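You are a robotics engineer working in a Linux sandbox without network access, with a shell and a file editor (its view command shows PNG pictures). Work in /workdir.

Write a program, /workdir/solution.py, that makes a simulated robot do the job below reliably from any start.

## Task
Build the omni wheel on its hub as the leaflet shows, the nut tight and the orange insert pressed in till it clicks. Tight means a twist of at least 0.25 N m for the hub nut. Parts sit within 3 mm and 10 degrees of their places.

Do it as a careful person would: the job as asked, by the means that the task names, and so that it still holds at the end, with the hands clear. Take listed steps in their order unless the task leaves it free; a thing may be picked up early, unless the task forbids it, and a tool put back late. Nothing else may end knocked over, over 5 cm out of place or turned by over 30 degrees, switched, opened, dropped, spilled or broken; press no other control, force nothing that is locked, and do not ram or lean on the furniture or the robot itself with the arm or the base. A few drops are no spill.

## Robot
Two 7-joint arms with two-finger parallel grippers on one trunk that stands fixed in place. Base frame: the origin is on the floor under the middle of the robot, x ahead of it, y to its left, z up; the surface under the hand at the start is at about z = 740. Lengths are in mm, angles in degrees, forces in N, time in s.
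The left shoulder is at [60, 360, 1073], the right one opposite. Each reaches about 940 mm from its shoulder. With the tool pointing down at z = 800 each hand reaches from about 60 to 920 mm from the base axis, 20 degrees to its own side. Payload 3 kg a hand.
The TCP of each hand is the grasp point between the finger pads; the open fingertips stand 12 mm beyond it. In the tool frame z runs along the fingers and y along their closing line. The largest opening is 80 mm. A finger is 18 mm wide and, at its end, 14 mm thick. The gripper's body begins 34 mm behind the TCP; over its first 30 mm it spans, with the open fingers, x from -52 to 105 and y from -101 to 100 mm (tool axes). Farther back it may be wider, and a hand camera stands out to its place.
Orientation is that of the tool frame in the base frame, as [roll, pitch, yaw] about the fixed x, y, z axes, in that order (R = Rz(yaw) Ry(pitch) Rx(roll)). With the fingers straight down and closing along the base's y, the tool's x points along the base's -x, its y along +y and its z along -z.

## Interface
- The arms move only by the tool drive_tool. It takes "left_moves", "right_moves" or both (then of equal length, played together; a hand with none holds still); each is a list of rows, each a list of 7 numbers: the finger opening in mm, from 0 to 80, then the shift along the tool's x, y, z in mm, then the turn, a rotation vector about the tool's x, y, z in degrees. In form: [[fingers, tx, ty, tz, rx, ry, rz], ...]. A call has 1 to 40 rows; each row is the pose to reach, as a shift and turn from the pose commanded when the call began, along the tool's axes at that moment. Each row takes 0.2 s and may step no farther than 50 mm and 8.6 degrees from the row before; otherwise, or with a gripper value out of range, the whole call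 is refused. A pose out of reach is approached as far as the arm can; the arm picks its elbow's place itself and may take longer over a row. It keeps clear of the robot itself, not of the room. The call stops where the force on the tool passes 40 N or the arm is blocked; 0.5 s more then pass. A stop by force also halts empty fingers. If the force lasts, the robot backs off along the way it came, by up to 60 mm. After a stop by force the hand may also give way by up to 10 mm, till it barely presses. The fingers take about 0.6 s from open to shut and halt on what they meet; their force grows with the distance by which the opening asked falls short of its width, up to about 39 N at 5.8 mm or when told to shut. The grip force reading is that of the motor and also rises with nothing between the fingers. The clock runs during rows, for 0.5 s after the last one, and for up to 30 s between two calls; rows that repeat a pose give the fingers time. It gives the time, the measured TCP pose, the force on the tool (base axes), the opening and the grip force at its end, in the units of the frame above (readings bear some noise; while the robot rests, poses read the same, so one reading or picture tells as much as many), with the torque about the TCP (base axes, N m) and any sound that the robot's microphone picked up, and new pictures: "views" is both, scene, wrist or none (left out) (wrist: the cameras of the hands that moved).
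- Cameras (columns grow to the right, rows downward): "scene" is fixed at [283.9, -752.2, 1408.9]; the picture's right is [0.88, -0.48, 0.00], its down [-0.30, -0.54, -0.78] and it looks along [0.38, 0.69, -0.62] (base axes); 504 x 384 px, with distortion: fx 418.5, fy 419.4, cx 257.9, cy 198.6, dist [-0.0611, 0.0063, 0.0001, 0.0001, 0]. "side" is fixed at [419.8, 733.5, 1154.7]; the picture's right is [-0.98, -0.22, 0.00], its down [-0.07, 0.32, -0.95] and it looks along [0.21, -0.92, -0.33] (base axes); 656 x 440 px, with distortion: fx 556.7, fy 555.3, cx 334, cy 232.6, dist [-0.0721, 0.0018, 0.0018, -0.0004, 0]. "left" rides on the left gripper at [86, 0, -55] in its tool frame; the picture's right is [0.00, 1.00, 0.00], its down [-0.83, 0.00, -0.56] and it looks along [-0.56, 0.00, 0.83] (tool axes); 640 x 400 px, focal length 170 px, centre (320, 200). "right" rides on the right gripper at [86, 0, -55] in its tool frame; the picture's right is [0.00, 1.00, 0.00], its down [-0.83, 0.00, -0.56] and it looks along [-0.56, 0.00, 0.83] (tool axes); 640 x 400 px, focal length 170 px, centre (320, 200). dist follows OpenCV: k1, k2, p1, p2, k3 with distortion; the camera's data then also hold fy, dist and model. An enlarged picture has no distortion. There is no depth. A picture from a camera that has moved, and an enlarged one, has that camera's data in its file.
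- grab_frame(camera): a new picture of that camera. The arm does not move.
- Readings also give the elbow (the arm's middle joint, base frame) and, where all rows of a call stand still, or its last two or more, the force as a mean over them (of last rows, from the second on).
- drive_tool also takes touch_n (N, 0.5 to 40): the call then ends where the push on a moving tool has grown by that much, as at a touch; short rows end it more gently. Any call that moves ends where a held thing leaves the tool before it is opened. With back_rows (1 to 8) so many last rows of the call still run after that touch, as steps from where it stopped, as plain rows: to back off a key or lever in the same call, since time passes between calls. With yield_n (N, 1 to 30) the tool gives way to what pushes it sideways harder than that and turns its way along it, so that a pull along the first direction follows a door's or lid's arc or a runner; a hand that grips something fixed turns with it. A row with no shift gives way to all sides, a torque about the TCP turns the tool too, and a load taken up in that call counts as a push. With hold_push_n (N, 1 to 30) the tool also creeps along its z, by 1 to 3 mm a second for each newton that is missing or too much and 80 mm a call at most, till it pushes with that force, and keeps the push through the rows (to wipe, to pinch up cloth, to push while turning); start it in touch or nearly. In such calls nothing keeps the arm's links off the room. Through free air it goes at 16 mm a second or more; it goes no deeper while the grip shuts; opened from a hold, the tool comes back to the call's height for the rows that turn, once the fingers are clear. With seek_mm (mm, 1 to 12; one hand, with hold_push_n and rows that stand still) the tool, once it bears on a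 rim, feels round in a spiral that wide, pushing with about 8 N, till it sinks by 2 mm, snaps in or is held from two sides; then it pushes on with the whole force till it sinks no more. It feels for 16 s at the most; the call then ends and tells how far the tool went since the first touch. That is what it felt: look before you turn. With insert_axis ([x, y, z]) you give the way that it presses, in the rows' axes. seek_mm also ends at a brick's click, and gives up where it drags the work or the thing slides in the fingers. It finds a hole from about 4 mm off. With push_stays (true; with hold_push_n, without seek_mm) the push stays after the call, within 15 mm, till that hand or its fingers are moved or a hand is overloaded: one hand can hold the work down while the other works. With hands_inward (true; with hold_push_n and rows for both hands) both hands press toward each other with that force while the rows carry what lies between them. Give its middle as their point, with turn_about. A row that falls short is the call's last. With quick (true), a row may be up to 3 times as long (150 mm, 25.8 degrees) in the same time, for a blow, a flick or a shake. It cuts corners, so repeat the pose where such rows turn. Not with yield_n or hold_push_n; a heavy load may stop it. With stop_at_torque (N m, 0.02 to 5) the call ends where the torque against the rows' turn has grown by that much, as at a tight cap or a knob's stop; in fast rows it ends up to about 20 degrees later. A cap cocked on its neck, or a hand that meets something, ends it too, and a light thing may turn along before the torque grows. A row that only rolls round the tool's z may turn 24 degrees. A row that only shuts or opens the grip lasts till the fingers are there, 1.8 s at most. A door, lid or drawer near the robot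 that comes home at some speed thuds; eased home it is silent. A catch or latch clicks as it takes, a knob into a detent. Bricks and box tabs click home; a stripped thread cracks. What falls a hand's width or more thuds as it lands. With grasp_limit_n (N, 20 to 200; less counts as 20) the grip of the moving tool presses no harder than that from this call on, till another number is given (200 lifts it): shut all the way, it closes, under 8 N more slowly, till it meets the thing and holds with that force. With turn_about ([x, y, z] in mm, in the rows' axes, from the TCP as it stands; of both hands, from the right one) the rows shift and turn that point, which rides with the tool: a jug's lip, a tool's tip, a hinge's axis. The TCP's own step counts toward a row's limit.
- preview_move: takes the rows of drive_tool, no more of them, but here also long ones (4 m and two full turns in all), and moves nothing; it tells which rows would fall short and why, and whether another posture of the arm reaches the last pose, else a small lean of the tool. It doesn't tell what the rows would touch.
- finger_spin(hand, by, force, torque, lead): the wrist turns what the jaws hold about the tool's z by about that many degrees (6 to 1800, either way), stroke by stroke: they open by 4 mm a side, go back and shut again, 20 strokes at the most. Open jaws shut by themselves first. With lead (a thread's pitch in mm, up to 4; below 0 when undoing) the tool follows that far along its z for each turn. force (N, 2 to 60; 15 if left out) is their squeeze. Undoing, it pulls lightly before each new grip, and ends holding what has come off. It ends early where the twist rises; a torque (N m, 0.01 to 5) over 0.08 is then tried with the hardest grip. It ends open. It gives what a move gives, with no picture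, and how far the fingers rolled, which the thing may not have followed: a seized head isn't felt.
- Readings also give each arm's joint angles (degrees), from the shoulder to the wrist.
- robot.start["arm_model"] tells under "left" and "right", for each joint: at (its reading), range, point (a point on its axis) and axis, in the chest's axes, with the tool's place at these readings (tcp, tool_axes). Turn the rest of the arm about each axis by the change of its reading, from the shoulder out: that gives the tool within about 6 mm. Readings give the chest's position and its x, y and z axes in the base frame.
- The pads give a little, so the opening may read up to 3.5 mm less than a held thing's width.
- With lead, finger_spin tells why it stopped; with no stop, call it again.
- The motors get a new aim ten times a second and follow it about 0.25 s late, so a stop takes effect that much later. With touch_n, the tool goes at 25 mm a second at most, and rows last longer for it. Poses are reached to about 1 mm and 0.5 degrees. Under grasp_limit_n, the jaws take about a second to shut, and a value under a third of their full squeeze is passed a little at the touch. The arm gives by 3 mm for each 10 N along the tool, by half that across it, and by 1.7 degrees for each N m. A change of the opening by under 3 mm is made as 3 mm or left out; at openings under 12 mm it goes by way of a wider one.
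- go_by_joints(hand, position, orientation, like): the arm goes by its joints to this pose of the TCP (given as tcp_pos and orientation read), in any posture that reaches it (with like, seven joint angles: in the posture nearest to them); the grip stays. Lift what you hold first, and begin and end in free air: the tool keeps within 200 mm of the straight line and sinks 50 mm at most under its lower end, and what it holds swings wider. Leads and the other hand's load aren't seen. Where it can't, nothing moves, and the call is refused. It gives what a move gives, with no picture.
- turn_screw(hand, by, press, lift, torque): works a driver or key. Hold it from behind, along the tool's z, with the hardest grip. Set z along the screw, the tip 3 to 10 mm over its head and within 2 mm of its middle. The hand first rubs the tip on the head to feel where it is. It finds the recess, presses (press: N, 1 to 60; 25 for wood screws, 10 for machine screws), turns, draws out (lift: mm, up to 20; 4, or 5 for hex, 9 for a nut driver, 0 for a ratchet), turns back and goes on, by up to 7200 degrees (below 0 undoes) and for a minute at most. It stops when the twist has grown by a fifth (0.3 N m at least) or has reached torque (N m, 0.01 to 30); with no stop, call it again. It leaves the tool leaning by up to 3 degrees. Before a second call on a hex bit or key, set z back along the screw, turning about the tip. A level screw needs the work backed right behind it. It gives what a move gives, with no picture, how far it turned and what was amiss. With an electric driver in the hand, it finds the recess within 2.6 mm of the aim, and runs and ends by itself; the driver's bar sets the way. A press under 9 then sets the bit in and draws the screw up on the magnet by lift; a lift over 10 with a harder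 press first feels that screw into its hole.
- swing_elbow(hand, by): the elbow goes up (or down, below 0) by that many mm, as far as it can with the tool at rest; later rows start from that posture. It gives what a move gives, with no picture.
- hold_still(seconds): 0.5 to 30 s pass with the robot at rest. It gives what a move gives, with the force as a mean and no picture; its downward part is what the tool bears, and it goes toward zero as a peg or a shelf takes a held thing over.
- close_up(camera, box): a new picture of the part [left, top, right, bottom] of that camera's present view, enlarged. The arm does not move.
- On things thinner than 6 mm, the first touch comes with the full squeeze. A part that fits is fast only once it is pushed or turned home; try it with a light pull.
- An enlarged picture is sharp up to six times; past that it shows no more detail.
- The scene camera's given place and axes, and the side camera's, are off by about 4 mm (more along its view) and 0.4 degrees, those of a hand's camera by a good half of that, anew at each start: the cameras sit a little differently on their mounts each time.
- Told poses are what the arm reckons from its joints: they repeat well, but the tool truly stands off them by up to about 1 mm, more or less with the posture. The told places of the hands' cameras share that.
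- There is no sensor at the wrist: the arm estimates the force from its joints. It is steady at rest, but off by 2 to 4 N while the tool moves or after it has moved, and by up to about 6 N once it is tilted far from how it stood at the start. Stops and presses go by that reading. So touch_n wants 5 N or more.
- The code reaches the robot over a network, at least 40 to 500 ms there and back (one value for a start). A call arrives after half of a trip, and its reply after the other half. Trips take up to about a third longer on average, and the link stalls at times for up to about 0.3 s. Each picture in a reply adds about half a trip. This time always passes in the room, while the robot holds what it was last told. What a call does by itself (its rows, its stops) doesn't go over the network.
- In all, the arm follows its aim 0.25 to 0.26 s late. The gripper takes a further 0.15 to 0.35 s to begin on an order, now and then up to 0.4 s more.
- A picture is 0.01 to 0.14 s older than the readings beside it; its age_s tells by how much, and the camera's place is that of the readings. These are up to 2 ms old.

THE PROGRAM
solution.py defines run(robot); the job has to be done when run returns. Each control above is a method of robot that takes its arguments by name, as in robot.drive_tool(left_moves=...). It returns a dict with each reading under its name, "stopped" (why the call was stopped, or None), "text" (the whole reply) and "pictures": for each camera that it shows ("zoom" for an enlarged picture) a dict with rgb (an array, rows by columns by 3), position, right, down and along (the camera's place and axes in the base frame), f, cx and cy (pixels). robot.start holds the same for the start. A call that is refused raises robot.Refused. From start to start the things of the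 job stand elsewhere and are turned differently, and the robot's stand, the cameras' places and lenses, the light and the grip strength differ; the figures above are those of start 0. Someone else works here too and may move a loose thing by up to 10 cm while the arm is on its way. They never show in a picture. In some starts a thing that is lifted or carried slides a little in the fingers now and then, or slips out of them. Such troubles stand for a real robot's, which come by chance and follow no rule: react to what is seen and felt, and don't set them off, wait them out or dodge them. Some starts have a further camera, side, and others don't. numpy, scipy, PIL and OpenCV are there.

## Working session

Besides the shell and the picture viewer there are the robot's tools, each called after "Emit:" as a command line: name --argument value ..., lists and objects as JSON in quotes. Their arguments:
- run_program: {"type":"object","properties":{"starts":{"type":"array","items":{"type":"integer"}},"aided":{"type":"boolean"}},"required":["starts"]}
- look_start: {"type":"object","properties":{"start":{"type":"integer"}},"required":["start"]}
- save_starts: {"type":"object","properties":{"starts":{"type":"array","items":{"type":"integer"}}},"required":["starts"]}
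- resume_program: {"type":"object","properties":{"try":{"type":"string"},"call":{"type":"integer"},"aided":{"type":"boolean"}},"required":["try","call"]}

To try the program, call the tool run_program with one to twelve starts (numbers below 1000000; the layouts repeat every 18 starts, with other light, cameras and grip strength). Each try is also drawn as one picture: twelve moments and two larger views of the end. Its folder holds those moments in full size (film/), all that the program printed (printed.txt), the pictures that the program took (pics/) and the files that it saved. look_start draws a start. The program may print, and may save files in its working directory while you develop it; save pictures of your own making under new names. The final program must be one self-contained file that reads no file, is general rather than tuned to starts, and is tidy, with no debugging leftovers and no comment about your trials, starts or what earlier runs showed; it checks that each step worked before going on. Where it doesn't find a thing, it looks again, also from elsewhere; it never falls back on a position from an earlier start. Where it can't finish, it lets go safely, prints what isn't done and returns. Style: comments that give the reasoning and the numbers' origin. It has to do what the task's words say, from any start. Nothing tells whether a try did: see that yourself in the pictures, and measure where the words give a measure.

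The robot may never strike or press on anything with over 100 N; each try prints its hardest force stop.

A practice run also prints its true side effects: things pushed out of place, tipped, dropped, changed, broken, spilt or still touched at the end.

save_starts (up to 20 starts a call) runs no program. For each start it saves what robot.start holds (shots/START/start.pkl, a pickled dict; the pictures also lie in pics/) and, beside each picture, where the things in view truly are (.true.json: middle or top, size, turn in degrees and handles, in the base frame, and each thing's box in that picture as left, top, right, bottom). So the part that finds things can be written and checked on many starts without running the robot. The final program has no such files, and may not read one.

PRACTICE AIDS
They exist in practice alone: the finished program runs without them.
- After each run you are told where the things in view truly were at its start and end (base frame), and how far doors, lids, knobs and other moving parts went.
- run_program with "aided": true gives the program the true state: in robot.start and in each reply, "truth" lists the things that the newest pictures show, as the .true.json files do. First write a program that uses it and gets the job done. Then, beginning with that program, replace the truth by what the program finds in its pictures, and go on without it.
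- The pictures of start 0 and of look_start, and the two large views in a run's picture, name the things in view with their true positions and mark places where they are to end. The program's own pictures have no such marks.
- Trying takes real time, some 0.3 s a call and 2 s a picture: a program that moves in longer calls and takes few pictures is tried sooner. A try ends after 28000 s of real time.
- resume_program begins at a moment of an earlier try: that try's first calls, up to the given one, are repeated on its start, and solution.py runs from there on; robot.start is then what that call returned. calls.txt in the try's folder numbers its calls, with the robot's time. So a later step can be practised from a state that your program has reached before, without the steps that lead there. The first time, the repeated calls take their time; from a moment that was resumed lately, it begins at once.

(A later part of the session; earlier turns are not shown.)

View /workdir/w/m.png

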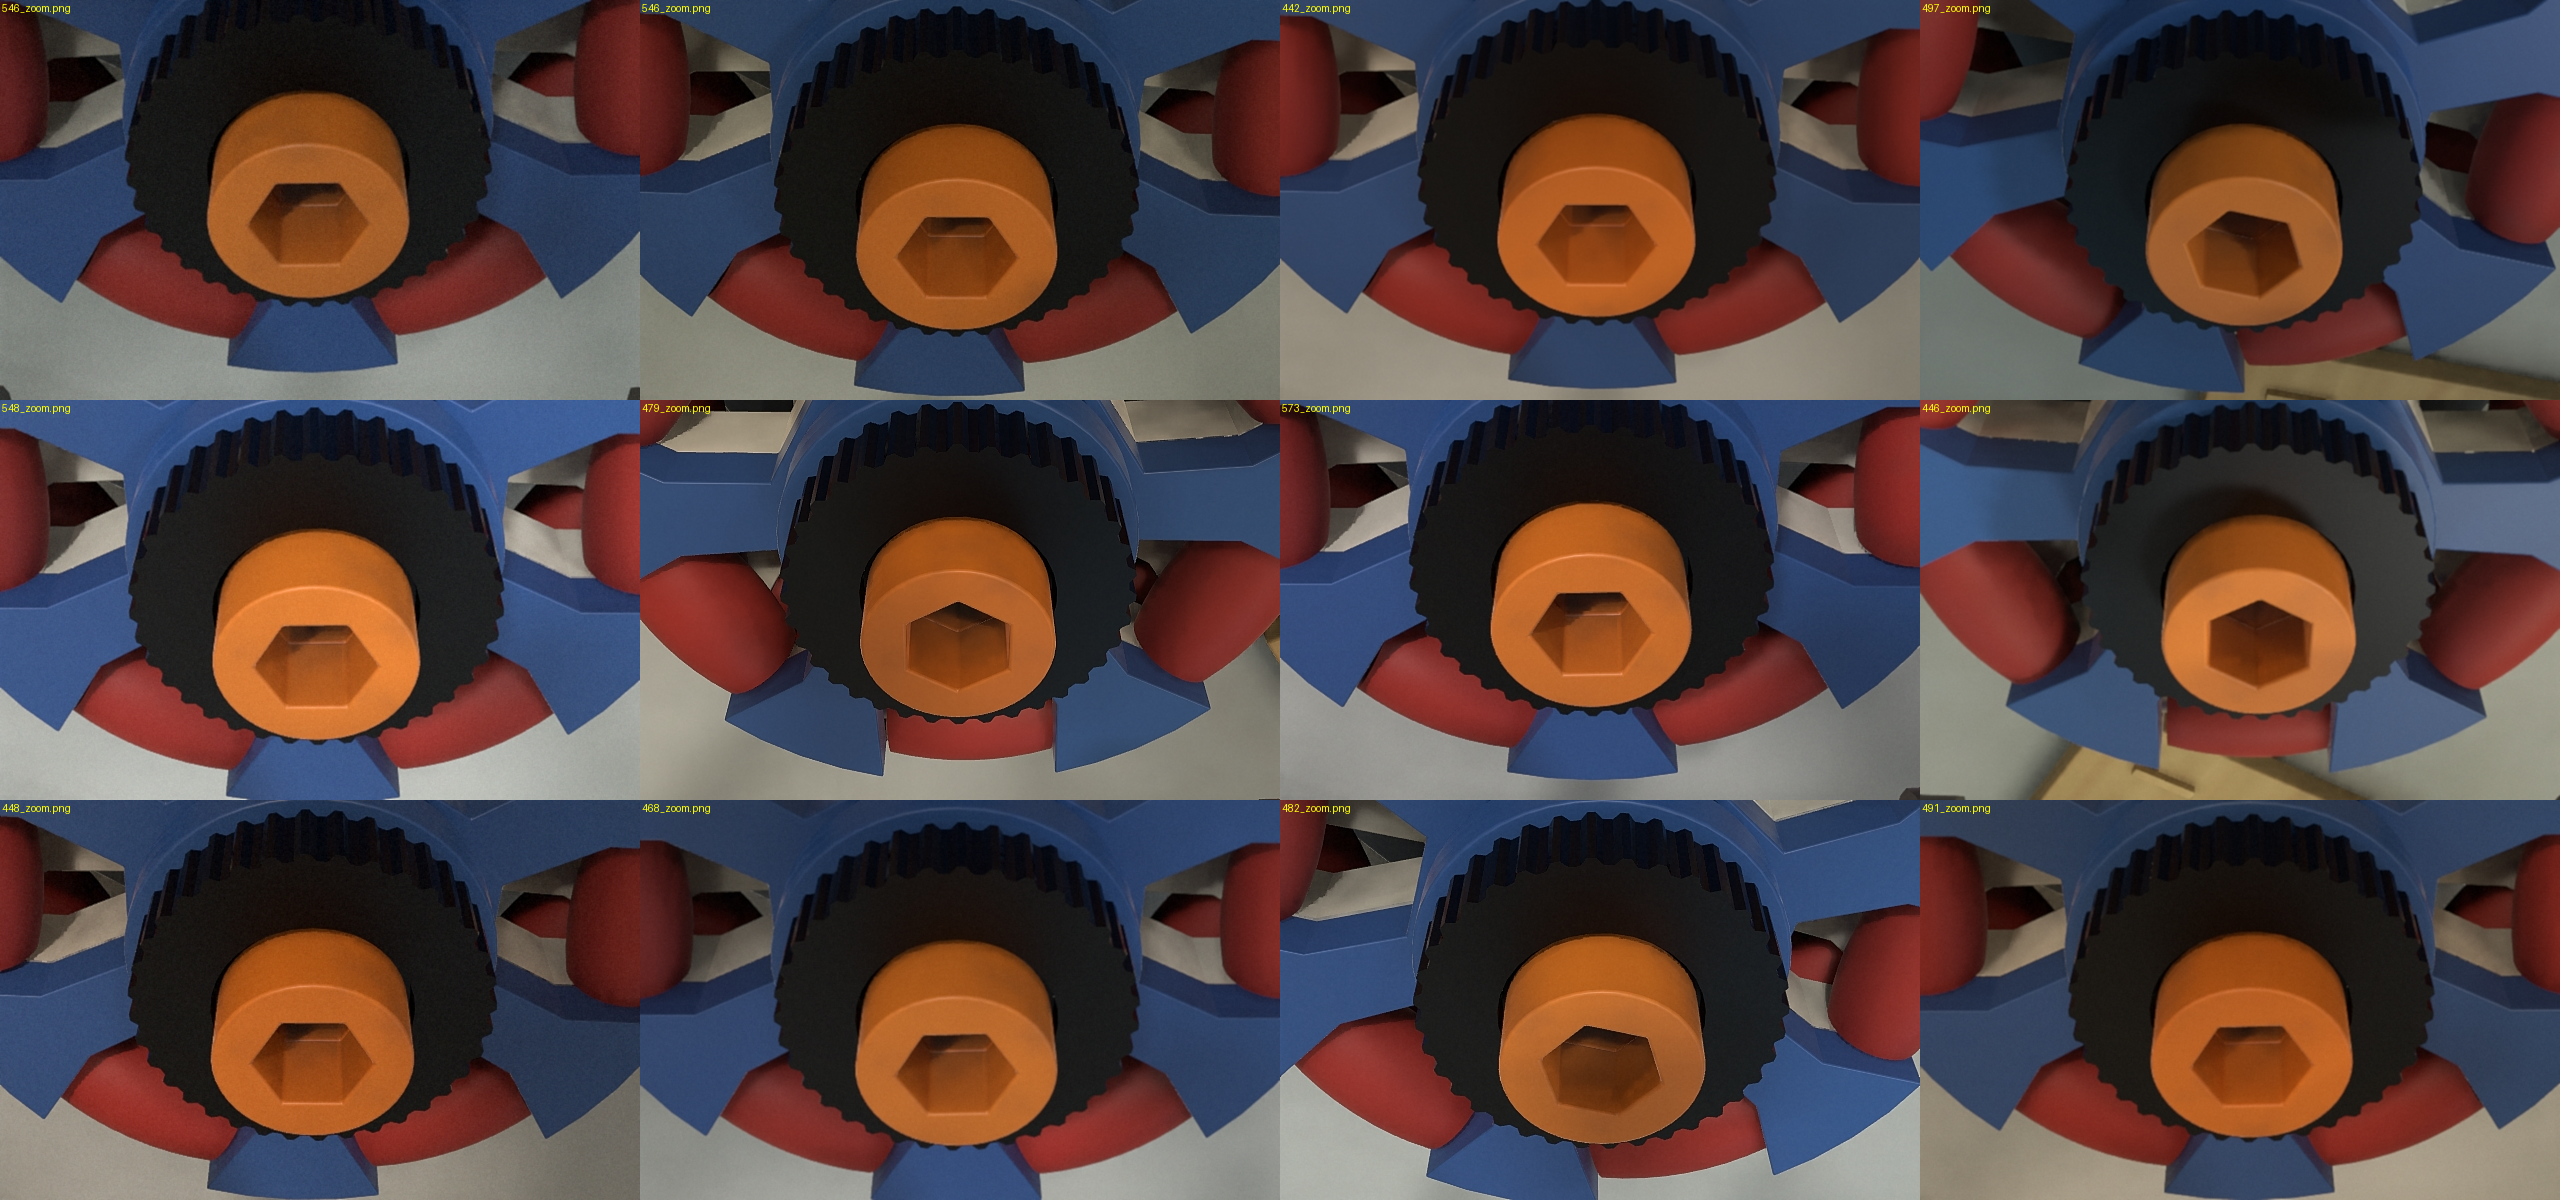

